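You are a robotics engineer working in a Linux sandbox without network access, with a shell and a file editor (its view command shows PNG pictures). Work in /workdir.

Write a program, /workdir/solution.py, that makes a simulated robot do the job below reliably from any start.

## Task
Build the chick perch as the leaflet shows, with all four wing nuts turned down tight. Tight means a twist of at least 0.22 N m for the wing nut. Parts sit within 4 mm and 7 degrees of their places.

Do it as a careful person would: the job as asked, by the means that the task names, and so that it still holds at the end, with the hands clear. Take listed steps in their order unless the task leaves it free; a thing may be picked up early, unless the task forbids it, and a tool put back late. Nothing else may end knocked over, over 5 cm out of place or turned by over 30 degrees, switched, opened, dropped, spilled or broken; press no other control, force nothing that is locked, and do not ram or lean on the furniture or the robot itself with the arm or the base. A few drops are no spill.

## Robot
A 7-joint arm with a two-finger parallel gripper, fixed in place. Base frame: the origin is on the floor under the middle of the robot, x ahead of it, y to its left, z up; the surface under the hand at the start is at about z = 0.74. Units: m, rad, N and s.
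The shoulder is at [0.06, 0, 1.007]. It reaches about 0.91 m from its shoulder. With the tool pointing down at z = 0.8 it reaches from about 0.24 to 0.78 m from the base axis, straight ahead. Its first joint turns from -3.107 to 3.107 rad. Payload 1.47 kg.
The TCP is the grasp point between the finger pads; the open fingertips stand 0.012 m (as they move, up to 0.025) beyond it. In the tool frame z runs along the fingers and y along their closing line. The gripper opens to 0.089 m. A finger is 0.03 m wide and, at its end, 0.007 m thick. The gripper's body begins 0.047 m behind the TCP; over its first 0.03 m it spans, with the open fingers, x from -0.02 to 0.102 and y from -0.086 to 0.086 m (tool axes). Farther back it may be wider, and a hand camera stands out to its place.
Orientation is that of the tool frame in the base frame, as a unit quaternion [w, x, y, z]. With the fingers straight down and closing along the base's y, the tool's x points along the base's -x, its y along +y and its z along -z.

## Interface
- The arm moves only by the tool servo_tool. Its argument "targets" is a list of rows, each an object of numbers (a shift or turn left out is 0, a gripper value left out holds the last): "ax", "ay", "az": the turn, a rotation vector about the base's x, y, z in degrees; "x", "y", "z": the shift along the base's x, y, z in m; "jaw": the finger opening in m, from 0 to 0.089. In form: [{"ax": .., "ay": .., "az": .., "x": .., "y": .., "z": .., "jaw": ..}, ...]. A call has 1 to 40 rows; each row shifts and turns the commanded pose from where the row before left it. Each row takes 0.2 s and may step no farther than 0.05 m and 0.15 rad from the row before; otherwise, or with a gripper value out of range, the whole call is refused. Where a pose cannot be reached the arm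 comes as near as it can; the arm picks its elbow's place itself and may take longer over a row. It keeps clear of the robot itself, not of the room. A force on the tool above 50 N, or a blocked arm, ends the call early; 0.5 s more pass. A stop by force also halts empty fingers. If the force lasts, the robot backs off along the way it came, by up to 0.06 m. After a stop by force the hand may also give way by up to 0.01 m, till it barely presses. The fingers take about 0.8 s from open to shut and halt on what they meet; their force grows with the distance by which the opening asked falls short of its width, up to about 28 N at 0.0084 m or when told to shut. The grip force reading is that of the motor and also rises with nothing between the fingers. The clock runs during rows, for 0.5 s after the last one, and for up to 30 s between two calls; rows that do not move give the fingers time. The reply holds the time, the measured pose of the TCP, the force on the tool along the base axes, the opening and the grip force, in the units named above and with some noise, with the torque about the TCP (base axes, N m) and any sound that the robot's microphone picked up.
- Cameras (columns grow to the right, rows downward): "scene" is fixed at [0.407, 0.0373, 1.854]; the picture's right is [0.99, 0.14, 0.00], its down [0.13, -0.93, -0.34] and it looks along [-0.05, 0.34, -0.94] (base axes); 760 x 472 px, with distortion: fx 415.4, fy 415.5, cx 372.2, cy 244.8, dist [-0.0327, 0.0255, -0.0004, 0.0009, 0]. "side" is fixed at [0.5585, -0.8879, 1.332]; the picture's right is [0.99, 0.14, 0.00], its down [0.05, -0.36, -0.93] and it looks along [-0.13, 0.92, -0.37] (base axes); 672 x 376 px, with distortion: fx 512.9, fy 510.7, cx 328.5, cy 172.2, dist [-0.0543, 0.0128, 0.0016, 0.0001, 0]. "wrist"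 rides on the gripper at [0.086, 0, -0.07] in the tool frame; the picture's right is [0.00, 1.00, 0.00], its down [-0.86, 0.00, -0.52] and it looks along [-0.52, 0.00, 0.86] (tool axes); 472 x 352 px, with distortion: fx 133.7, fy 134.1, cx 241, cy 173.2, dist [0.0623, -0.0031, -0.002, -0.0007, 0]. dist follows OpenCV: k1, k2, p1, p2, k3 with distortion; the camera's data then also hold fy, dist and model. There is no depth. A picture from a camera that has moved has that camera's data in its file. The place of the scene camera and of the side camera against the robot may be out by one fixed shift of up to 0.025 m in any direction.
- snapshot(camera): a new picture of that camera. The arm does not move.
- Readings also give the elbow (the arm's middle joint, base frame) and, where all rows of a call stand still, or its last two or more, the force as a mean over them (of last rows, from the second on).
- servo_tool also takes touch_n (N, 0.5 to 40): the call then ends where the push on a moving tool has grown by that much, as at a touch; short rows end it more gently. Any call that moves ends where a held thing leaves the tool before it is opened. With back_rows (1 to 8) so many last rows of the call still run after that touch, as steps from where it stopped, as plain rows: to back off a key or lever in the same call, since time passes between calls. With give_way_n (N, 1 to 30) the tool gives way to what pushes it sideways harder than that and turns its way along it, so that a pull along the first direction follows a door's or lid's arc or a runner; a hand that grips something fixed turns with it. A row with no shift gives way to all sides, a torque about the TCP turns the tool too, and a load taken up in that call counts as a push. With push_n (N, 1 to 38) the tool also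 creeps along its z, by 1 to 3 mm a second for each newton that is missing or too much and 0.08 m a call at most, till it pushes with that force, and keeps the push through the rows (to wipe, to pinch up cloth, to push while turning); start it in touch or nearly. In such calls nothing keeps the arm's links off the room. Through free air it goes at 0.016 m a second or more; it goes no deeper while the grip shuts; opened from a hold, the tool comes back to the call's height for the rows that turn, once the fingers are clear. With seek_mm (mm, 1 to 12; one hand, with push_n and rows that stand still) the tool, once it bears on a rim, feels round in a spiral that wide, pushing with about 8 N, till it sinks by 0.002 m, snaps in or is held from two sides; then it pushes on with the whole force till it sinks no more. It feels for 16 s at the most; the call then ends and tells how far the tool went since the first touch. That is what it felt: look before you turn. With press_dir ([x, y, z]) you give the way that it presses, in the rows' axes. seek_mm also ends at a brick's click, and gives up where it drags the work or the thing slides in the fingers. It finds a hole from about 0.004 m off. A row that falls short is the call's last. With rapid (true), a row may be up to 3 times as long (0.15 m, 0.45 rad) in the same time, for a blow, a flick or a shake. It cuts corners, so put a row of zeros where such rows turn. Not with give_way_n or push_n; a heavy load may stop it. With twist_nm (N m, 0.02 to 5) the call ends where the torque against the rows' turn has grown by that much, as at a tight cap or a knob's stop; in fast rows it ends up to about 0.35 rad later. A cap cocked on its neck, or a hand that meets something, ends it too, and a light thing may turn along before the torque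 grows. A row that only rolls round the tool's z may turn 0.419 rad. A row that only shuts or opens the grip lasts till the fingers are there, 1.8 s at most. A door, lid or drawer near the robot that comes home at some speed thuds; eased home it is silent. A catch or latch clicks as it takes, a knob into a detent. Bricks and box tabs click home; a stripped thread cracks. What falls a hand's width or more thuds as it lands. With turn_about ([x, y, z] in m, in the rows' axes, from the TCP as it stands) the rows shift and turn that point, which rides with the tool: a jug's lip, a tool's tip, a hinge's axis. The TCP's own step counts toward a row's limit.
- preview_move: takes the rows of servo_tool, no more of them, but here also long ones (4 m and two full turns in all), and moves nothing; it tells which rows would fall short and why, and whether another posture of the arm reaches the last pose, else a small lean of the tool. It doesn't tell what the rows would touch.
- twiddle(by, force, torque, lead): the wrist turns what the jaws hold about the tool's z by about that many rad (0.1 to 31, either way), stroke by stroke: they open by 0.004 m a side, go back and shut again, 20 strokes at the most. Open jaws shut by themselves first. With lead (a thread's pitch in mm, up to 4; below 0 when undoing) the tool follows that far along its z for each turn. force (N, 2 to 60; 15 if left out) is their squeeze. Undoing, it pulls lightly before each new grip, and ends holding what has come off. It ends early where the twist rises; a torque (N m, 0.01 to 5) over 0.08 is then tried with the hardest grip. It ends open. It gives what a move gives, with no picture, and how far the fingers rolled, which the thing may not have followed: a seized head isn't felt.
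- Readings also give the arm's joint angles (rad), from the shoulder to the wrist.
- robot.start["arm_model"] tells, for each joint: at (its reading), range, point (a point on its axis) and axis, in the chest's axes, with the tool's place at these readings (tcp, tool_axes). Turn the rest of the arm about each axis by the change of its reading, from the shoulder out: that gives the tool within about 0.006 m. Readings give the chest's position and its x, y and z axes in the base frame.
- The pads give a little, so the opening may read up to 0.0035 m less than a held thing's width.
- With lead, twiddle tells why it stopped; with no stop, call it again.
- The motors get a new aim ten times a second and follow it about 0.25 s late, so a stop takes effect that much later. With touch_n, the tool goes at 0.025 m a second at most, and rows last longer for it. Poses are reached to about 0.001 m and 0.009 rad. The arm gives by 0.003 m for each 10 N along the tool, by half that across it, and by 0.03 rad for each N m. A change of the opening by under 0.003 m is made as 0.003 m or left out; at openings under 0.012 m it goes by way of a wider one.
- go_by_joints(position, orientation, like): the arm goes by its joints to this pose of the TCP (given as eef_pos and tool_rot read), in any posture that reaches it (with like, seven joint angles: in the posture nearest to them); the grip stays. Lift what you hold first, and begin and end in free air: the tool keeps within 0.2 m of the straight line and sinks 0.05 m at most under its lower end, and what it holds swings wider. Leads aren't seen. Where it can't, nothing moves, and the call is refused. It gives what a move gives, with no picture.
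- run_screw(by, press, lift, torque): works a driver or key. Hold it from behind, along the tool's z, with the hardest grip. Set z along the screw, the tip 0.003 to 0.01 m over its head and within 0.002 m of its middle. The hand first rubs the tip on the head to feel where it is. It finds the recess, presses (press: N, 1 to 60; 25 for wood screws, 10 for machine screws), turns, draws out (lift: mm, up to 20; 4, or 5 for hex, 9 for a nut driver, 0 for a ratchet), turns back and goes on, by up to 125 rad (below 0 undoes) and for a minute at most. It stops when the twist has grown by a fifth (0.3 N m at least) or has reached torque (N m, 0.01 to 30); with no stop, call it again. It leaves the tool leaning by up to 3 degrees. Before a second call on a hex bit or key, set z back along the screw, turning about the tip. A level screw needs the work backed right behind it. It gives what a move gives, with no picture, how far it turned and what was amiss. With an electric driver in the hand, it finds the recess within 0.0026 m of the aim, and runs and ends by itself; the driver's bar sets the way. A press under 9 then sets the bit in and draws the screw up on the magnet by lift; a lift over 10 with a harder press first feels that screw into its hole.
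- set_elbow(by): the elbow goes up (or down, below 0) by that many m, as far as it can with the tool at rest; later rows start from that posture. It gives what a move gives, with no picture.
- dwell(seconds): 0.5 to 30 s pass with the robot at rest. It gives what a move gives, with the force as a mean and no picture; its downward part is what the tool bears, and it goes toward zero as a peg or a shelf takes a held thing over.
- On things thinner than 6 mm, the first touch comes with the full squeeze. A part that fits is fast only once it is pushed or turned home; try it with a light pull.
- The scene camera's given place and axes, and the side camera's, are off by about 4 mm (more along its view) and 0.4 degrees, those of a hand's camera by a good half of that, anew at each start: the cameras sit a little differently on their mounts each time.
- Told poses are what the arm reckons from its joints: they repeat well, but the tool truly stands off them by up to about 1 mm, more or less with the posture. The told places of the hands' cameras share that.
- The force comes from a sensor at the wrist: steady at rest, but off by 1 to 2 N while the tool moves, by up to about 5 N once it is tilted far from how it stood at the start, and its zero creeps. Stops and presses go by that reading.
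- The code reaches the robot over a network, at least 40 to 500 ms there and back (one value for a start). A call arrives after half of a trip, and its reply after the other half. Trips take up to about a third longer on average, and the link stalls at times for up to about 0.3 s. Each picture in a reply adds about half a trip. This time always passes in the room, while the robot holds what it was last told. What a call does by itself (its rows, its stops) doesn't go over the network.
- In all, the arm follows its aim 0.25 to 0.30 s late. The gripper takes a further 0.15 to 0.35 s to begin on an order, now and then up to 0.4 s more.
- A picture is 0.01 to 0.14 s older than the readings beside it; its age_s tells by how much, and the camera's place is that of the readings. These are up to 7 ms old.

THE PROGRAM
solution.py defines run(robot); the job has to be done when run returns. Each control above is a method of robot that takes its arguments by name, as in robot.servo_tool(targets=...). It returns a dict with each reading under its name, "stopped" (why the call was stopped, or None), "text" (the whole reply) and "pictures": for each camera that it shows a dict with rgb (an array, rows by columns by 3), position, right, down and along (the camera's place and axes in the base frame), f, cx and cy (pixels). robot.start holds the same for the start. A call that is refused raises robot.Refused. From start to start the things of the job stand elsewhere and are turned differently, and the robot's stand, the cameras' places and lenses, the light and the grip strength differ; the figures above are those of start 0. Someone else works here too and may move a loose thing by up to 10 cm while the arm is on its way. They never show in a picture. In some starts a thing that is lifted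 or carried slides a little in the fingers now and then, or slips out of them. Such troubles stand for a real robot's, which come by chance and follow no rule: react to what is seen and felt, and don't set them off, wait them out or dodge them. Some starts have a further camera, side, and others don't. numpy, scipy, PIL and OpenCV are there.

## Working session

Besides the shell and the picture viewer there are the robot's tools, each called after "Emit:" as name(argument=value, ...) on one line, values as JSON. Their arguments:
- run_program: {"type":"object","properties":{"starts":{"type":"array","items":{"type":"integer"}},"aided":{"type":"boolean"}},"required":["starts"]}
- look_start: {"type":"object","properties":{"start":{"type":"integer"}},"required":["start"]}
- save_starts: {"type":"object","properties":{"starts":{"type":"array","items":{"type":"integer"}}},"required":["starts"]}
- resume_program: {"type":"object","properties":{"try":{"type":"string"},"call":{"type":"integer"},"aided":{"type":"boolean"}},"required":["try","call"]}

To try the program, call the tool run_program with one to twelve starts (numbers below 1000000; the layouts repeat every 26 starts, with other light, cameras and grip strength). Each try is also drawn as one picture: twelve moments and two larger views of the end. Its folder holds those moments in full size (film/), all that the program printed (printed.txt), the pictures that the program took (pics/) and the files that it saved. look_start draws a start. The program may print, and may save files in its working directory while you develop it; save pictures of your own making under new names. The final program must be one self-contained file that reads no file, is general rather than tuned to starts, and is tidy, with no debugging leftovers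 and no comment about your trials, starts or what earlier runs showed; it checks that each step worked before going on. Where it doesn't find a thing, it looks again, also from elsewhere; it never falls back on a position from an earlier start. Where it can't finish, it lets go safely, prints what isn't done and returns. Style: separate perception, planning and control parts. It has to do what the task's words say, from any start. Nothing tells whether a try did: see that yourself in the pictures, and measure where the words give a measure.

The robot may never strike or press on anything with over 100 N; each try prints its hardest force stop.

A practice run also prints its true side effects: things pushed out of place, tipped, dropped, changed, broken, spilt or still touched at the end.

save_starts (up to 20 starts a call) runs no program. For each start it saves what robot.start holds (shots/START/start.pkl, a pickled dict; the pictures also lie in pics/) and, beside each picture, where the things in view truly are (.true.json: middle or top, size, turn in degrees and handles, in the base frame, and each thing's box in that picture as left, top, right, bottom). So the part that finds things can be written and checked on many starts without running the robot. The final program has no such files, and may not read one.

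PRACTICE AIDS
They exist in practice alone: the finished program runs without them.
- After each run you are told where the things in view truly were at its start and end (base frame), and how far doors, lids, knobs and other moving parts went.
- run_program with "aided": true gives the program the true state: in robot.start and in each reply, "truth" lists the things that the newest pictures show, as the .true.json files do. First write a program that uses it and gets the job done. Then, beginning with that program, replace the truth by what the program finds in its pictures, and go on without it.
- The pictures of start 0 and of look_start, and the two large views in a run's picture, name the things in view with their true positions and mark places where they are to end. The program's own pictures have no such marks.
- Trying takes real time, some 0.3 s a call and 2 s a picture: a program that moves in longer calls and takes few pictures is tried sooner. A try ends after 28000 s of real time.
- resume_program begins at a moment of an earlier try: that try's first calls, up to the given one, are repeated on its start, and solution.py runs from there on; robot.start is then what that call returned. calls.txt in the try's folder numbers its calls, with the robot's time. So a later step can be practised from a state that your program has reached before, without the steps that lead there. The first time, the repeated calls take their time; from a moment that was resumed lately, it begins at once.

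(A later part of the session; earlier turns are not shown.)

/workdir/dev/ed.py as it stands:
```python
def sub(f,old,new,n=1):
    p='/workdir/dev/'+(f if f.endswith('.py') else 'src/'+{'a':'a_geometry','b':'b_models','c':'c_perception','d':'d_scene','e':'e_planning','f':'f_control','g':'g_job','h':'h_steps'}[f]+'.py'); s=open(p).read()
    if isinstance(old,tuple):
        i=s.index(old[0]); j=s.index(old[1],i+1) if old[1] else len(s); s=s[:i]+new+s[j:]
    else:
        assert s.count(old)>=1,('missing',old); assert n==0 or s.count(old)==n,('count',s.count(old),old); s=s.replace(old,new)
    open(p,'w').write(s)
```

View /workdir/v/a.png

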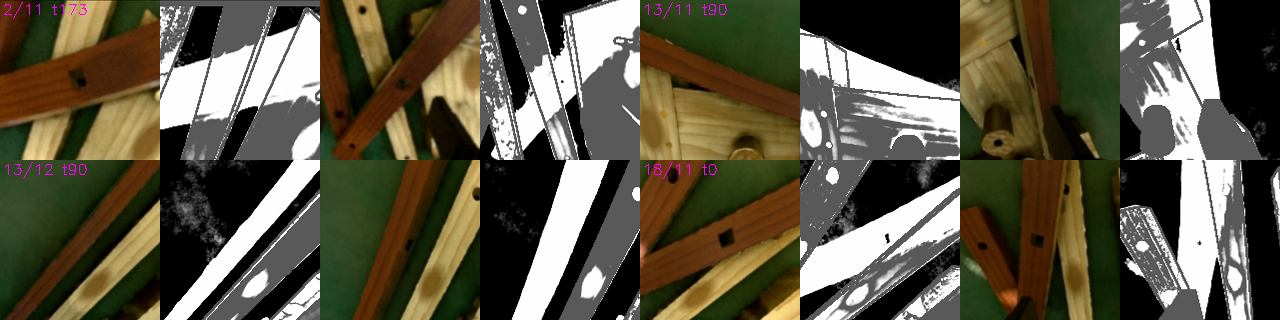

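```bash
cd /workdir/dev; wc -l src/*.py hs.py harness.py ed.py build.sh; cat build.sh; cat src/a_geometry.py src/b_models.py
```

```text
  118 src/a_geometry.py
  299 src/b_models.py
  256 src/c_perception.py
  105 src/d_scene.py
  227 src/e_planning.py
  102 src/f_control.py
  475 src/g_job.py
  141 hs.py
   70 harness.py
    7 ed.py
    5 build.sh
 1805 total
#!/bin/bash
cd /workdir/dev; cat src/[a-z]_*.py > sol.py
if [ "$1" = test ]; then cat sol.py harness.py > ../solution.py; fi
if [ "$1" = final ]; then cp sol.py ../solution.py; fi
python3 -m pyflakes sol.py 2>/dev/null
"""Builds the chick perch with one arm and the camera on its hand.

The parts of this file: geometry, models (kit and hand), perception, planning, control, the job.
Poses are 4 x 4 matrices in the robot's base frame; units are m, rad and N.
"""
from collections import namedtuple
from functools import lru_cache, partial
from heapq import heappop, heappush
from itertools import product

import cv2
import numpy as np
from scipy import ndimage
from scipy.spatial.transform import Rotation

# ======================================================================================
# Geometry
# ======================================================================================

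TABLE = 0.74
SHOULDER = np.array([0.06, 0.0, 1.007])
UP = np.array([0.0, 0.0, 1.0])
DEG = np.pi / 180
inv = np.linalg.inv
norm = np.linalg.norm


def shift(x=0.0, y=0.0, z=0.0):
    pose = np.eye(4)
    pose[:3, 3] = x, y, z
    return pose


def turn(x=0.0, y=0.0, z=0.0):
    """The pose turned by a rotation vector."""
    pose = np.eye(4)
    pose[:3, :3] = cv2.Rodrigues(np.array([x, y, z], float))[0]
    return pose


def nudge(step):
    """The pose given by three shifts and a rotation vector."""
    return shift(*step[:3]) @ turn(*step[3:])


def apply(pose, points):
    return np.asarray(points) @ pose[:3, :3].T + pose[:3, 3]


def place_of(pose):
    return pose[:3, 3]


def yaw_of(pose):
    return np.arctan2(pose[1, 0], pose[0, 0])


def lean_of(pose):
    """The angle between a pose's z axis and the vertical."""
    return np.arccos(np.clip(pose[2, 2], -1, 1))


def turn_between(start, end):
    return Rotation.from_matrix(end[:3, :3] @ start[:3, :3].T).as_rotvec()


def step_between(start, end):
    return np.r_[place_of(end) - place_of(start), turn_between(start, end)]


def stepped(pose, step):
    return shift(*step[:3]) @ turned_about(pose, place_of(pose), step[3:])


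def pieces(step, length=0.045, swing=0.14):
    """A step cut into equal ones that are no longer and turn no farther than given."""
    count = int(max(1, np.ceil(norm(step[:3]) / length), np.ceil(norm(step[3:]) / swing)))
    return [step / count] * count


def turned_about(pose, point, rotation):
    """The pose turned about a point by a rotation vector in the base's axes."""
    return shift(*point) @ turn(*rotation) @ shift(*-np.asarray(point)) @ pose


def standing(x, y, yaw=0.0, z=TABLE):
    return shift(x, y, z) @ turn(z=yaw)


def azimuth(point):
    return np.arctan2(point[1] - SHOULDER[1], point[0] - SHOULDER[0])


def hand_down(point, heading, tilt=0.0):
    """A tool pose with the fingers down and the camera towards heading; tilt raises the camera."""
    return standing(point[0], point[1], heading, point[2]) @ turn(y=-tilt) @ turn(x=np.pi)


def to_polar(tool):
    """A tool pose as radius, azimuth, height, roll from the outward direction and two leans."""
    point = place_of(tool)
    local = turn(z=-azimuth(point)) @ tool
    axis = np.cross(-UP, local[:3, 2])
    lean = axis * np.arccos(np.clip(-local[2, 2], -1, 1)) / max(norm(axis), 1e-9)
    roll = yaw_of(turn(*-lean) @ local)
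    return np.array([norm((point - SHOULDER)[:2]), azimuth(point), point[2], roll, lean[0], lean[1]])


def from_polar(polar):
    radius, bearing, height, roll, lean_x, lean_y = polar
    return (standing(SHOULDER[0], SHOULDER[1], bearing, height) @ shift(radius)
            @ turn(lean_x, lean_y) @ turn(z=roll) @ turn(x=np.pi))


def line(start, end):
    """Evenly spaced poses on the straight way, without its start."""
    steps = pieces(step_between(start, end))
    return [stepped(start, step * (index + 1)) for index, step in enumerate(steps)]
# ======================================================================================
# Models: the kit and the hand
# ======================================================================================

Solid = namedtuple("Solid", "middle half round")
Patch = namedtuple("Patch", "height cue region")


def block(xs, ys, zs, round=False):
    low, high = np.min([xs, ys, zs], axis=1), np.max([xs, ys, zs], axis=1)
    return Solid((low + high) / 2, (high - low) / 2, round)


def distance_to(solid, points, grounded=False):
    """Signed distance of points from a solid; a grounded one reaches down without end."""
    offset = points - solid.middle
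    over = np.abs(offset) - solid.half
    if grounded:
        over[..., 2] = offset[..., 2] - solid.half[2]
    if solid.round:
        over = np.stack([np.hypot(offset[..., 0], offset[..., 1]) - solid.half[0], over[..., 2]], -1)
    return norm(np.maximum(over, 0), axis=-1) + np.minimum(over.max(-1), 0)


def skin(solid, spacing):
    """Points all over a solid's surface."""
    grid = np.stack(np.meshgrid(*[np.linspace(-1, 1, int(np.ceil(2 * half / spacing)) + 1)
                                  for half in solid.half]), -1).reshape(-1, 3)
    grid = grid[np.abs(grid).max(1) == 1]
    if solid.round:
        grid[:, :2] *= (np.abs(grid[:, :2]).max(1) / np.maximum(norm(grid[:, :2], axis=1), 1e-9))[:, None]
    return solid.middle + grid * solid.half


def circle(radius):
    """Outward and tangent unit vectors round a level circle."""
    angles = np.linspace(0, 2 * np.pi, int(max(12, radius / 0.0003)), endpoint=False)
    outward = np.stack([np.cos(angles), np.sin(angles), 0 * angles], 1)
    return outward, np.cross(UP, outward)


def plate_edges(half, corners):
    """Rows of point, tangent and outward vector along both rims of an upright plate."""
    for face in (-half, half):
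        rim = np.insert(np.array(corners), 1, face, axis=1)
        for start, end in zip(rim, rim[1:]):
            count = int(max(1, norm(end - start) / 0.002))
            points = start + (np.arange(count)[:, None] + 0.5) / count * (end - start)
            outward = (points - rim.mean(0)) / 0.02 + [0, 0.3 * np.sign(face), 0]
            yield np.hstack([points, 0 * points + (end - start) / norm(end - start), outward])


class Shape:
    """A kind of thing, with its foot at z = 0.

    blocks are boxes, lathes are (x, y, [(radius, z), ...]) from the bottom up, holes are (x, y, z, radius),
    and a socket is the half width of a square hole in the middle of the top.
    plates, as (half thickness, [(x, z), ...]), give the true edges where the blocks only come near them.
    patches tell how it looks from above, and period is the turn after which it looks the same (0: round).
    leans are the turns about its x axis, in degrees, at which it lies still.
    """

    def __init__(self, name, blocks=(), lathes=(), plates=(), holes=(), socket=0.0,
                 patches=(), period=0.0, sharp=True, leans=(0,)):
        self.name, self.lathes, self.patches, self.period, self.sharp = name, lathes, patches, period, sharp
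        self.leans = np.array(leans) * DEG
        self.solids = list(blocks)
        for x, y, profile in lathes:
            for (r0, z0), (r1, z1) in zip(profile, profile[1:]):
                if z1 > z0:
                    radius = (r0 + r1) / 2
                    self.solids.append(block((x - radius, x + radius), (y - radius, y + radius), (z0, z1), True))
        self.skins = [skin(solid, 0.008) for solid in self.solids]
        self.skin = np.vstack(self.skins)
        self.core = np.vstack([skin(solid._replace(half=0.7 * solid.half), 0.008) for solid in self.solids])
        self.height = self.skin[:, 2].max()
        self.radius = norm(self.skin[:, :2], axis=1).max()
        self.middle = self.height / 2 * UP
        self.creases = ([edge for plate in plates for edge in plate_edges(*plate)]
                        or [edge for solid in blocks for edge in self.block_edges(solid)])
        for x, y, z, radius in holes:
            outward, tangent = circle(radius)
            self.creases.append(np.hstack([[x, y, z] + radius * outward, tangent, 0 * outward + (UP if z else -UP)]))
        if socket:
            for quarter, along in product(range(4), np.linspace(-0.8, 0.8, 5)):
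                side = turn(z=quarter * np.pi / 2)[:3, :3]
                self.creases.append(np.r_[side @ [socket, along * socket, self.height], side[:, 1], UP][None])

    def holds(self, points):
        return np.min([distance_to(solid, points) for solid in self.solids], axis=0) < 0

    def block_edges(self, solid):
        for axis in range(3):
            along, side, other = np.roll(np.eye(3), -axis, axis=0)
            count = int(max(2, solid.half[axis] / 0.0015))
            steps = ((np.arange(count) + 0.5) / count * 2 - 1)[:, None]
            for first in (side, -side):
                for second in (other, -other):
                    points = solid.middle + (first + second + steps * along) * solid.half
                    seam = self.holds(points + 2e-4 * (first - second)) | self.holds(points + 2e-4 * (second - first))
                    yield np.hstack([points, 0 * points + along, 0 * points + 0.3 * (first + second)])[~seam]

    def outline(self, eye):
        """Rows of point, tangent and outward vector for the edges that may show from eye."""
        edges = list(self.creases)
        for x, y, profile in self.lathes:
            seen = eye - [x, y, 0]
            closed = np.array([(0, profile[0][1]), *profile, (0, profile[-1][1])], float)
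            normals = np.diff(closed, axis=0)[:, ::-1] * [1, -1]
            normals /= norm(normals, axis=1, keepdims=True)
            for (radius, z), below, above in zip(profile, normals, normals[1:]):
                outward, tangent = circle(radius)
                points = radius * outward + z * UP
                facing = [((seen - points) * (n[0] * outward + n[1] * UP)).sum(1) > 0 for n in (below, above)]
                shows = (facing[0] != facing[1]) | (facing[0] & (below @ above < 0.5) & self.sharp)
                edges.append(np.hstack([points + [x, y, 0], tangent, outward])[shows])
            for (r0, z0), (r1, z1) in zip(profile, profile[1:]):
                cosine = (r0 + (r1 - r0) * (seen[2] - z0) / (z1 - z0)) / norm(seen[:2]) if z1 > z0 else 1
                if abs(cosine) < 1:
                    count = int(max(1, (z1 - z0) / 0.002))
                    steps = (np.arange(count)[:, None] + 0.5) / count
                    for angle in np.arctan2(seen[1], seen[0]) + np.arccos(cosine) * np.array([-1, 1]):
                        outward = np.array([np.cos(angle), np.sin(angle), 0])
                        way = (r1 - r0) * outward + (z1 - z0) * UP
                        points = [x, y, z0] + r0 * outward + steps * way
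                        edges.append(np.hstack([points, 0 * points + way / norm(way), 0 * points + outward]))
        return np.vstack(edges)


def band(inner, outer):
    return lambda x, y: (np.hypot(x, y) >= inner) & (np.hypot(x, y) < outer)


def strips(x_near, x_far, y_near, y_far):
    """A rectangle with its mirror images about both axes."""
    return lambda x, y: (abs(x) >= x_near) & (abs(x) < x_far) & (abs(y) >= y_near) & (abs(y) < y_far)


def area(x_low, x_high, y_far):
    return lambda x, y: (x > x_low) & (x < x_high) & (abs(y) < y_far)


HOLE_Y = 0.125                          # bolts, peg holes and rail holes lie this far from the middle
NOTCH_X, FRONT_X, REAR_X = -0.085, 0.0, 0.085
NOTCH_Z, RUNNER_Z = 0.030, 0.038
RAIL_Z, SPACER_Z = 0.019, 0.045
BOLT_TOP = {FRONT_X: 0.1078, REAR_X: 0.1528}
STUB = 0.0165                           # of the cup and the mirror
PEG_HEAD = 0.037                        # the head begins this far above the peg's tip


def rail(name, cue, socket=0.0):
    return Shape(name, [block((-0.165, 0.165), (-0.017, 0.017), (0, RAIL_Z))], period=np.pi, leans=(0, 90),
                 holes=[(x, 0, z, 0.004) for x in (-HOLE_Y, HOLE_Y) for z in (0, RAIL_Z)], socket=socket,
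                 patches=[Patch(RAIL_Z, cue, strips(0, 0.11, 0, 0.013)),
                          Patch(RAIL_Z, cue, strips(0.135, 0.16, 0, 0.013)),
                          Patch(RAIL_Z, "no " + cue, strips(0, 0.16, 0.021, 0.027)),
                          Patch(RAIL_Z, "no " + cue, strips(0.17, 0.18, 0, 0.013))])


BASE = Shape(
    "base", period=2 * np.pi,
    blocks=[block(xs, (side * 0.0805, side * 0.1695), (0, top)) for side in (-1, 1)
            for xs, top in (((-0.125, -0.103), RUNNER_Z), ((-0.103, -0.067), NOTCH_Z), ((-0.067, 0.125), RUNNER_Z))]
    + [block((-0.002, 0.087), (-0.0805, 0.0805), (0, RUNNER_Z))],
    lathes=[(x, y, [(0.003, RUNNER_Z), (0.003, top)]) for x, top in BOLT_TOP.items() for y in (-HOLE_Y, HOLE_Y)],
    holes=[(NOTCH_X, y, NOTCH_Z, 0.004) for y in (-HOLE_Y, HOLE_Y)],
    patches=[Patch(RUNNER_Z, "pale", strips(0, 0.12, 0.085, 0.165)),
             Patch(RUNNER_Z, "pale", area(0.003, 0.082, 0.08)),
             Patch(RUNNER_Z, "no pale", area(-0.125, -0.008, 0.075)),
             Patch(RUNNER_Z, "no pale", area(0.093, 0.125, 0.075)),
             Patch(RUNNER_Z, "no pale", strips(0.13, 0.15, 0.085, 0.165))])
PALE_RAIL = rail("pale rail", "pale")
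STAINED_RAIL = rail("stained rail", "stain", 0.0055)
SPACER = Shape(
    "spacer", leans=(0, 90),
    lathes=[(0, 0, [(0.0175, 0), (0.0175, SPACER_Z)])], holes=[(0, 0, z, 0.0046) for z in (0, SPACER_Z)],
    patches=[Patch(SPACER_Z, "pale", band(0.007, 0.0155)), Patch(SPACER_Z, "no pale", band(0, 0.0035)),
             Patch(SPACER_Z, "no pale", band(0.021, 0.026))])
PEG = Shape(
    "peg", sharp=False, leans=(0, 82),
    lathes=[(0, 0, [(0.0038, 0), (0.0038, PEG_HEAD), (0.0075, PEG_HEAD), (0.0095, 0.043), (0.0095, 0.049), (0.0075, 0.055)])],
    patches=[Patch(0.051, "stain", band(0, 0.007)), Patch(0.051, "no stain", band(0.012, 0.017))])
WING = np.array([(0.01, 0.0008), (0.0185, 0.0105), (0.0194, 0.0175), (0.0164, 0.0206), (0.012, 0.02), (0.0066, 0.0098)])
NUT = Shape(
    "wing nut", period=np.pi, leans=(0, 101, 115, 180),
    lathes=[(0, 0, [(0.009, 0), (0.007, 0.01)])], holes=[(0, 0, 0.01, 0.0036)],
    blocks=[block(side * np.array(xs), (-0.002, 0.002), zs) for side in (-1, 1)
            for xs, zs in (((0.008, 0.0135), (0.005, 0.013)), ((0.012, 0.0192), (0.0115, 0.0204)))],
    plates=[(0.002, WING * [side, 1]) for side in (-1, 1)],
    patches=[Patch(0.0097, "shine", band(0.0042, 0.0066)), Patch(0.0097, "no shine", band(0, 0.0025)),
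             Patch(0.0097, "cloth", strips(0, 0.006, 0.0095, 0.014)),
             Patch(0.0185, "shine", strips(0.01, 0.018, 0, 0.0018)),
             Patch(0.0185, "no shine", strips(0.01, 0.02, 0.0035, 0.007))])
CUP = Shape(
    "cup", sharp=False, leans=(0, 48, 85, 180), blocks=[block((-0.005, 0.005), (-0.005, 0.005), (0, STUB))],
    lathes=[(0, 0, [(0.019, STUB), (0.0203, 0.025), (0.0217, 0.034), (0.023, 0.043), (0.021, 0.043), (0.02, 0.036)])],
    patches=[Patch(0.04, "red", band(0, 0.02)), Patch(0.04, "no red", band(0.026, 0.032))])
MIRROR = Shape(
    "mirror", period=np.pi, leans=(0, 90),
    blocks=[block((-0.028, 0.028), (-0.006, 0.006), (STUB, 0.087)), block((-0.005, 0.005), (-0.005, 0.005), (0, STUB))],
    patches=[Patch(0.087, "yellow", strips(0, 0.025, 0, 0.004)), Patch(0.087, "no yellow", strips(0, 0.025, 0.009, 0.015)),
             Patch(0.087, "no yellow", strips(0.031, 0.037, 0, 0.005))])
HOLDER = Shape("holder", [block((-0.026, 0.026), (-0.1, 0.138), (0, 0.04))])     # about the cup's socket
LEAFLET = Shape(                                                                 # about the middle of its foot
    "leaflet", period=2 * np.pi,
    blocks=[block((0.025 * step - 0.01, 0.2), (-0.225, 0.225), (0, 0.045 * (step + 1))) for step in range(6)],
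    patches=[Patch(0.0, "cloth", area(-0.025, -0.005, 0.2)), Patch(0.02, "no cloth", area(0.004, 0.024, 0.21)),
             Patch(0.12, "paper", area(0.045, 0.09, 0.21)),
             Patch(0.06, "no paper", lambda x, y: (abs(x - 0.033) < 0.015) & (abs(abs(y) - 0.24) < 0.015))])
ROBOT_FOOT = Shape("robot", lathes=[(0, 0, [(0.085, 0), (0.085, 0.33)])])
SOCKET_Z = 0.023                        # the cup's and the mirror's foot in the holder

WIDE_OPEN = 0.089
CAMERA = shift(0.086, 0, -0.07)         # the camera's place in the tool frame


def fingertip(gap):
    """How far the fingertips stand beyond the TCP; the fingers swing on a parallel linkage."""
    return np.sqrt(0.055 ** 2 - (gap / 2 - 0.009035) ** 2) - 0.02984


def finger_solids(gap):
    tip, face = fingertip(gap), gap / 2
    solids = []
    for side in (-1, 1):
        for half_x, inner, outer, near, far in ((0.016, 0, 0.0068, 0, 0.043), (0.009, 0, 0.0135, 0.009, 0.043),
                                                (0.009, -0.003, 0.026, 0.043, 0.056),
                                                (0.009, 0.005, 0.0415, 0.056, 0.08)):
            solids.append(block((-half_x, half_x), (side * (face + inner), side * (face + outer)),
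                                (tip - near, tip - far)))
    return solids


BODY_SKIN = np.vstack([skin(solid, spacing) for solid, spacing in (
    (block((-0.03, 0.03), (-0.054, 0.054), (-0.047, -0.07)), 0.007),
    (block((-0.038, 0.038), (-0.054, 0.054), (-0.07, -0.15)), 0.02),
    (block((-0.06, -0.036), (-0.016, 0.016), (-0.083, -0.122)), 0.013),
    (block((0.072, 0.107), (-0.013, 0.013), (-0.064, -0.1)), 0.012),
    (block((0.035, 0.075), (-0.013, 0.013), (-0.085, -0.125)), 0.02),
    (block((-0.05, 0.05), (-0.05, 0.05), (-0.15, -0.3), True), 0.035))])


@lru_cache(maxsize=None)
def hand_skin(gap):
    return np.vstack([BODY_SKIN] + [skin(solid, 0.006) for solid in finger_solids(gap)])


class Thing:
    """One thing in the room. It is loose until it has been built in."""

    def __init__(self, shape, pose, loose=False):
        self.shape, self.pose, self.loose = shape, pose, loose
        self.lost = False               # its pose is only a guess
        self.shunned = []               # tool poses at which taking it has failed

    @property
    def place(self):
        return place_of(self.pose)

    @property
    def middle(self):
        return apply(self.pose, self.shape.middle)


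def distances(points, things, far=0.03):
    """For each point, up to far, the distance to the nearest thing; what stands counts down to the table."""
    least = np.full(len(points), far)
    for thing in things:
        local = apply(inv(thing.pose), points)
        upright = thing.pose[2, 2] > 0.98
        near = (local[:, 2] < thing.shape.height + far) & (np.hypot(*local.T[:2]) < thing.shape.radius + far)
        if near.any():
            gaps = [distance_to(solid, local[near], upright) for solid in thing.shape.solids]
            least[near] = np.min([least[near], *gaps], axis=0)
    return least


class Relief:
    """A map of the heights of things over a floor, each grown by a margin."""

    CELL, REACH = 0.003, 1.3

    def __init__(self, things, floor=TABLE, margin=0.0):
        self.heights = np.full([int(2 * self.REACH / self.CELL)] * 2, floor, np.float32)
        solids = [apply(thing.pose, points) for thing in things for points in thing.shape.skins]
        for points in sorted(solids, key=lambda points: points[:, 2].max()):
            outline, top = cv2.convexHull(self.cells(points)), max(floor, points[:, 2].max() + margin)
            cv2.fillConvexPoly(self.heights, outline, top)
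            if margin:
                cv2.polylines(self.heights, [outline], True, top, 2 * round(margin / self.CELL))

    def cells(self, points):
        return np.round((points[..., :2] + self.REACH) / self.CELL).astype(np.int32).clip(0, len(self.heights) - 1)

    def lack(self, points):
        """How far each point would have to rise to be clear."""
        cells = self.cells(points)
        return self.heights[cells[..., 1], cells[..., 0]] - points[..., 2]
```

```bash
cd /workdir/dev; cat src/c_perception.py
```

```text
# ======================================================================================
# Perception
# ======================================================================================

Sighting = namedtuple("Sighting", "pose score")


def ramp(values, zero, one):
    return np.clip((values - zero) / (one - zero), 0, 1)


def sample(image, pixels, how=cv2.INTER_LINEAR):
    pixels = pixels.astype(np.float32)
    return cv2.remap(image, pixels[..., 0], pixels[..., 1], how, borderMode=cv2.BORDER_CONSTANT)


class View:
    """One picture of the hand's camera; mount corrects the camera's told place."""

    BODY_ROW = 268                      # below this row the gripper's body fills the picture

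    def __init__(self, picture, tool, gap, mount):
        self.image = cv2.GaussianBlur(np.asarray(picture["rgb"], np.float32), (0, 0), 0.6)
        self.focal = np.array([picture["f"], picture["fy"]])
        self.centre = np.array([picture["cx"], picture["cy"]])
        self.dist = np.array(picture["dist"], float)
        axes = np.stack([picture["right"], picture["down"], picture["along"]], 1)
        self.told = shift(*picture["position"])
        self.told[:3, :3] = Rotation.from_matrix(axes).as_matrix()
        self.camera = self.told @ mount
        self.tool = tool
        self.free = self.beside_hand(gap)
        self.colour, self.cues = self.read_colours()

    def project(self, points, camera=None):
        camera = self.camera if camera is None else camera
        local = (points - place_of(camera)) @ camera[:3, :3]
        x, y = (local[..., axis] / np.maximum(local[..., 2], 1e-3) for axis in (0, 1))
        k1, k2, p1, p2 = self.dist[:4]
        square = np.minimum(x * x + y * y, 6)
        gain = 1 + k1 * square + k2 * square ** 2
        return np.stack([x * gain + 2 * p1 * x * y + p2 * (square + 2 * x * x),
                         y * gain + 2 * p2 * x * y + p1 * (square + 2 * y * y)], -1) * self.focal + self.centre

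    def rays(self):
        """The direction in which each pixel looks."""
        pixels = np.indices(self.free.shape)[::-1].reshape(2, -1).T
        flat = cv2.undistortPoints(((pixels - self.centre) / self.focal)[:, None], np.eye(3), self.dist)[:, 0]
        rays = np.c_[flat, np.ones(len(flat))] @ self.camera[:3, :3].T
        return rays / norm(rays, axis=1, keepdims=True)

    def beside_hand(self, gap):
        """1 where the picture shows the room and 0 where it shows the hand."""
        hand = np.zeros(self.image.shape[:2], np.uint8)
        for solid in finger_solids(gap):
            corners = self.project(apply(self.tool, skin(solid, 0.02)))
            cv2.fillConvexPoly(hand, cv2.convexHull(np.round(corners).astype(np.int32)), 1)
        hand[self.BODY_ROW:], hand[:3], hand[:, :3], hand[:, -3:] = 1, 1, 1, 1
        return 1 - cv2.dilate(hand, np.ones((5, 5), np.uint8))

    def beside(self, things):
        """1 where the picture shows neither the hand nor any of the things."""
        free = self.free.copy()
        for thing in things:
            for points in thing.shape.skins:
                local = apply(inv(self.camera) @ thing.pose, points)
                local = local[norm(local[:, :2], axis=1) < 2.4 * local[:, 2]]
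                if len(local):
                    corners = np.round(self.project(apply(self.camera, local))).astype(np.int32)
                    cv2.fillConvexPoly(free, cv2.convexHull(corners), 0)
        return free

    def read_colours(self):
        """Each pixel's redness, blueness and lightness against the cloth, and how much it looks like each material."""
        log = np.log(self.image + 4)
        colour = np.dstack([log[..., 0] - log[..., 1], log[..., 2] - log[..., 1], log[..., 1]])
        green = (colour[..., 0] < -0.12) & (colour[..., 1] < -0.08) & (self.image[..., 1] > 20) & (self.free > 0)
        cloth = np.median(colour[green if green.any() else self.free > 0], 0)
        red, blue, light = np.moveaxis(colour - cloth, 2, 0)
        warm = red + 0.75 * (cloth[0] + 0.35)           # the same for a paler or a deeper green
        ruddy = warm - 0.3 * light
        cues = {"cloth": ramp(red, 0.3, 0.12) * ramp(blue, 0.5, 0.35),
                "paper": ramp(light, 0.1, 0.4) * ramp(red, 0.1, 0.25) * ramp(blue - warm, -0.35, -0.15),
                "pale": ramp(red, 0.2, 0.35) * ramp(ruddy, 0.7, 0.5) * ramp(light, -0.2, 0.3),
                "stain": ramp(ruddy, 0.5, 0.75) * ramp(warm, 0.4, 0.55),
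                "red": ramp(ruddy, 0.9, 1.3),
                "yellow": ramp(blue, -0.45, -0.8) * ramp(light, -0.1, 0.3) * ramp(red, 0.2, 0.35),
                "shine": ramp(red + light, 0.0, 1.2) * ramp(warm - 0.5 * blue, 0.5, 0.3)}
        return colour - cloth, {name: np.round(255 * cue).astype(np.uint8) for name, cue in cues.items()}

    def find_edges(self, points, tangents, reach):
        """For points on a model's edges: the picture's edge within reach pixels, its normal and its contrast."""
        pixels = self.project(points)
        along = self.project(points + 1e-4 * tangents) - pixels
        along /= norm(along, axis=1, keepdims=True) + 1e-12
        across = along[:, ::-1] * [-1, 1]
        offsets = np.arange(-reach - 1.5, reach + 1.51, 0.5)
        lines = pixels[:, None] + offsets[:, None] * across[:, None]
        profile = sum(sample(self.image, lines + side * along[:, None], cv2.INTER_CUBIC) for side in (-0.7, 0.7)) / 2
        change = profile[:, 2:] - profile[:, :-2]
        slope, offsets = norm(change, axis=2), offsets[1:-1]
        peaks = (slope[:, 1:-1] >= slope[:, :-2]) & (slope[:, 1:-1] >= slope[:, 2:])
        best = np.argmax(peaks * slope[:, 1:-1] * np.exp(-0.5 * (offsets[1:-1] / reach) ** 2), 1) + 1
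        rows = np.arange(len(points))
        before, top, after = (slope[rows, best + step] for step in (-1, 0, 1))
        found = offsets[best] + np.clip(0.25 * (after - before) / np.maximum(2 * top - before - after, 1e-6), -1, 1)
        found += 0.15 * np.sign(change[rows, best].sum(1))          # blur spreads the brighter side
        contrast = top * peaks[rows, best - 1] / (norm(profile[rows, best + 1], axis=1) + 60)
        return pixels + found[:, None] * across, across, contrast


def from_above(views, cue, height, xs, ys, things=(), slant=1.8):
    """A cue mapped onto a level plane, and where it was seen: the hand and the things given hide it.

    Each spot is taken from the views that look most steeply down on it.
    """
    total, weights = np.zeros((2, len(ys), len(xs)), np.float32)
    for view in views:
        eye = place_of(view.camera) - height * UP
        columns, rows = (np.flatnonzero(abs(axis - at) < slant * eye[2]) for axis, at in ((xs, eye[0]), (ys, eye[1])))
        if len(columns) and len(rows):
            x, y = np.meshgrid(xs[columns], ys[rows])
            pixels = view.project(np.dstack([x, y, 0 * x + height]))
            square = (x - eye[0]) ** 2 + (y - eye[1]) ** 2 + eye[2] ** 2
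            weight = sample(view.beside(things), pixels, cv2.INTER_NEAREST) * (eye[2] ** 2 / square) ** 6 / square
            total[np.ix_(rows, columns)] += weight * sample(view.cues[cue], pixels) / 255
            weights[np.ix_(rows, columns)] += weight
    return total / np.maximum(weights, 1e-9), np.float32(weights > 0)


def spot(shape, views, middle, span, things=(), foot=TABLE, cell=0.002, most=1):
    """The places within span of middle that look most like a standing shape, the likeliest first."""
    margin = int((shape.radius + 0.018) / cell)
    steps = np.arange(-int(span / cell) - margin, int(span / cell) + margin + 1) * cell
    xs, ys = middle[0] + steps, middle[1] + steps
    maps = {patch[:2]: from_above(views, patch.cue.split()[-1], foot + patch.height, xs, ys, things) for patch in shape.patches}
    x, y = np.meshgrid(*[np.arange(-margin, margin + 1) * cell] * 2)
    best, yaws = np.zeros((2, len(steps) - 2 * margin, len(steps) - 2 * margin))
    for yaw in np.arange(0, max(shape.period, 1e-6), np.clip(2.5 * cell / shape.radius, 2 * DEG, 12 * DEG)):
        along, across = x * np.cos(yaw) + y * np.sin(yaw), y * np.cos(yaw) - x * np.sin(yaw)
        score = 1
        for patch in shape.patches:
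            region = patch.region(along, across).astype(np.float32)
            cue, seen = (cv2.matchTemplate(layer, region / region.sum(), cv2.TM_CCORR) for layer in maps[patch[:2]])
            share = cue / np.maximum(seen, 0.6)
            score = score * (1 - share - 0.3 * ramp(seen, 0.5, 0) if patch.cue.startswith("no ") else share).clip(0)
        yaws[score > best] = yaw
        best = np.maximum(best, score)
    sightings = []
    smooth = cv2.GaussianBlur(best, (0, 0), 1.5)
    rows, columns = np.nonzero(smooth == ndimage.maximum_filter(smooth, int(0.015 / cell) | 1))
    for index in np.argsort(-smooth[rows, columns])[:most]:
        row, column = rows[index], columns[index]
        pose = standing(xs[column + margin], ys[row + margin], yaws[row, column], foot)
        sightings.append(Sighting(pose, best[max(row - 1, 0):row + 2, max(column - 1, 0):column + 2].max()))
    return sightings


def cast(solid, start, way):
    """How many times way rays go from start till they enter a solid (infinite if never), and across which axis."""
    way = np.where(abs(way) < 1e-9, 1e-9, way)
    near, far = (solid.middle - solid.half - start) / way, (solid.middle + solid.half - start) / way
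    enter, leave = np.minimum(near, far), np.maximum(near, far)
    if solid.round:
        offset, square = (start - solid.middle)[..., :2], (way[:, :2] ** 2).sum(1)
        closest = -(offset * way[:, :2]).sum(1) / square
        miss = ((offset + closest[:, None] * way[:, :2]) ** 2).sum(1)
        half = np.sqrt(np.maximum(solid.half[0] ** 2 - miss, 0) / square)
        enter[:, :2], leave[:, :2] = (closest - half)[:, None], (closest + half)[:, None]
    entry = enter.max(1).clip(0)
    return np.where(entry < leave.min(1), entry, np.inf), enter.argmax(1)


def hidden(points, eye, things):
    """Which of the points cannot be seen from eye for the things in between."""
    covered = np.zeros(len(points), bool)
    for shape, pose in things:
        start = apply(inv(pose), points)
        for solid in shape.solids:
            covered |= cast(solid, start, apply(inv(pose), eye) - start)[0] < 1
    return covered


def match_edges(shape, pose, view, others, reach):
    """The shape's edge points that show in a view, with the picture's edges next to them."""
    eye = place_of(view.camera)
    outline = shape.outline(apply(inv(pose), eye))
    points = apply(pose, outline[:, :3])
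    tangents, outward = outline[:, 3:6] @ pose[:3, :3].T, outline[:, 6:] @ pose[:3, :3].T
    shows = (sample(view.free, view.project(points)[None], cv2.INTER_NEAREST)[0] > 0) & (points[:, 2] > TABLE + 0.005)
    shows &= ((points - eye) @ view.camera[:3, 2] > 0.03) & (norm((points - eye)[:, :2], axis=1) < 0.26)
    shows[shows] = ~hidden((points + 0.001 * outward)[shows], eye, [(shape, pose), *others])
    return (points[shows], *view.find_edges(points[shows], tangents[shows], reach)) if shows.any() else None


def shows(thing, view, things):
    """Whether a view bears out that a thing is at its pose: it covers the cloth there, and has edges."""
    eye, points = place_of(view.camera), apply(thing.pose, thing.shape.core)
    pixels = view.project(points)[None]
    seen = (sample(view.free, pixels, cv2.INTER_NEAREST)[0] > 0) & ~hidden(points, eye, nearby(thing.shape, thing.pose, things))
    if seen.mean() < 0.2:
        return True
    bare = sample(view.cues["cloth"], pixels)[0][seen].mean() / 255
    return (bare < 0.2 or thing.shape is NUT) and fit(thing.shape, thing.pose, [view], things, [0.0005] * 6, (2,)).score > 0.3


def nearby(shape, pose, things):
    return [(thing.shape, thing.pose) for thing in things
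            if norm((thing.place - place_of(pose))[:2]) < thing.shape.radius + shape.radius + 0.1]


def fit(shape, pose, views, things, spread, reaches=(4, 3, 2, 1.5), pivot=None, calibrate=False):
    """Moves a pose until the shape's edges lie on the pictures' edges.

    spread is how far the pose may be out, as three shifts and three turns about pivot (by default its own frame).
    Gives a Sighting, whose score is the share of the outline that was matched.
    With calibrate, the camera's mount is fitted too and the views are corrected.
    """
    pivot = pose if pivot is None else pivot
    others = nearby(shape, pose, things)
    spread = np.array([*spread, *([0.004] * 3 + [0.01] * 3 if calibrate else [])]) + 1e-7
    values, score = np.zeros(len(spread)), 0.0

    def motion(trial):
        return pivot @ nudge(trial[:6]) @ inv(pivot)

    def misses(trial, view, points, edges, normals):
        camera = view.told @ nudge(trial[6:]) if calibrate else view.camera
        return ((view.project(apply(motion(trial), points), camera) - edges) * normals).sum(1)

    for reach in reaches:
        rows = []
        for view in views:
            match = match_edges(shape, motion(values) @ pose, view, others, reach)
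            if match:
                seen = (view, apply(inv(motion(values)), match[0]), match[1], match[2])
                miss = misses(values, *seen)
                slopes = [(misses(values + step, *seen) - miss) / 1e-6 for step in 1e-6 * np.eye(len(values))]
                rows.append(np.stack([miss, match[3], *slopes], 1))
        if not rows:
            return Sighting(pose, 0.0)
        rows = np.vstack(rows)
        miss, strength, slopes = rows[:, 0], np.clip(rows[:, 1] / 0.12, 0, 1) ** 2, rows[:, 2:]
        step = np.zeros(len(values))
        for _ in range(6):
            weights = strength / (1 + ((miss + slopes @ step) / (0.35 * reach)) ** 2) ** 2
            step = -np.linalg.solve(slopes.T @ (slopes * weights[:, None]) + np.diag(spread ** -2),
                                    slopes.T @ (weights * miss) + values / spread ** 2)
        values += step
        score = np.mean(strength * (abs(miss + slopes @ step) < 0.7))
        if calibrate:
            for view in views:
                view.camera = view.told @ nudge(values[6:])
    return Sighting(motion(values) @ pose, score)
```

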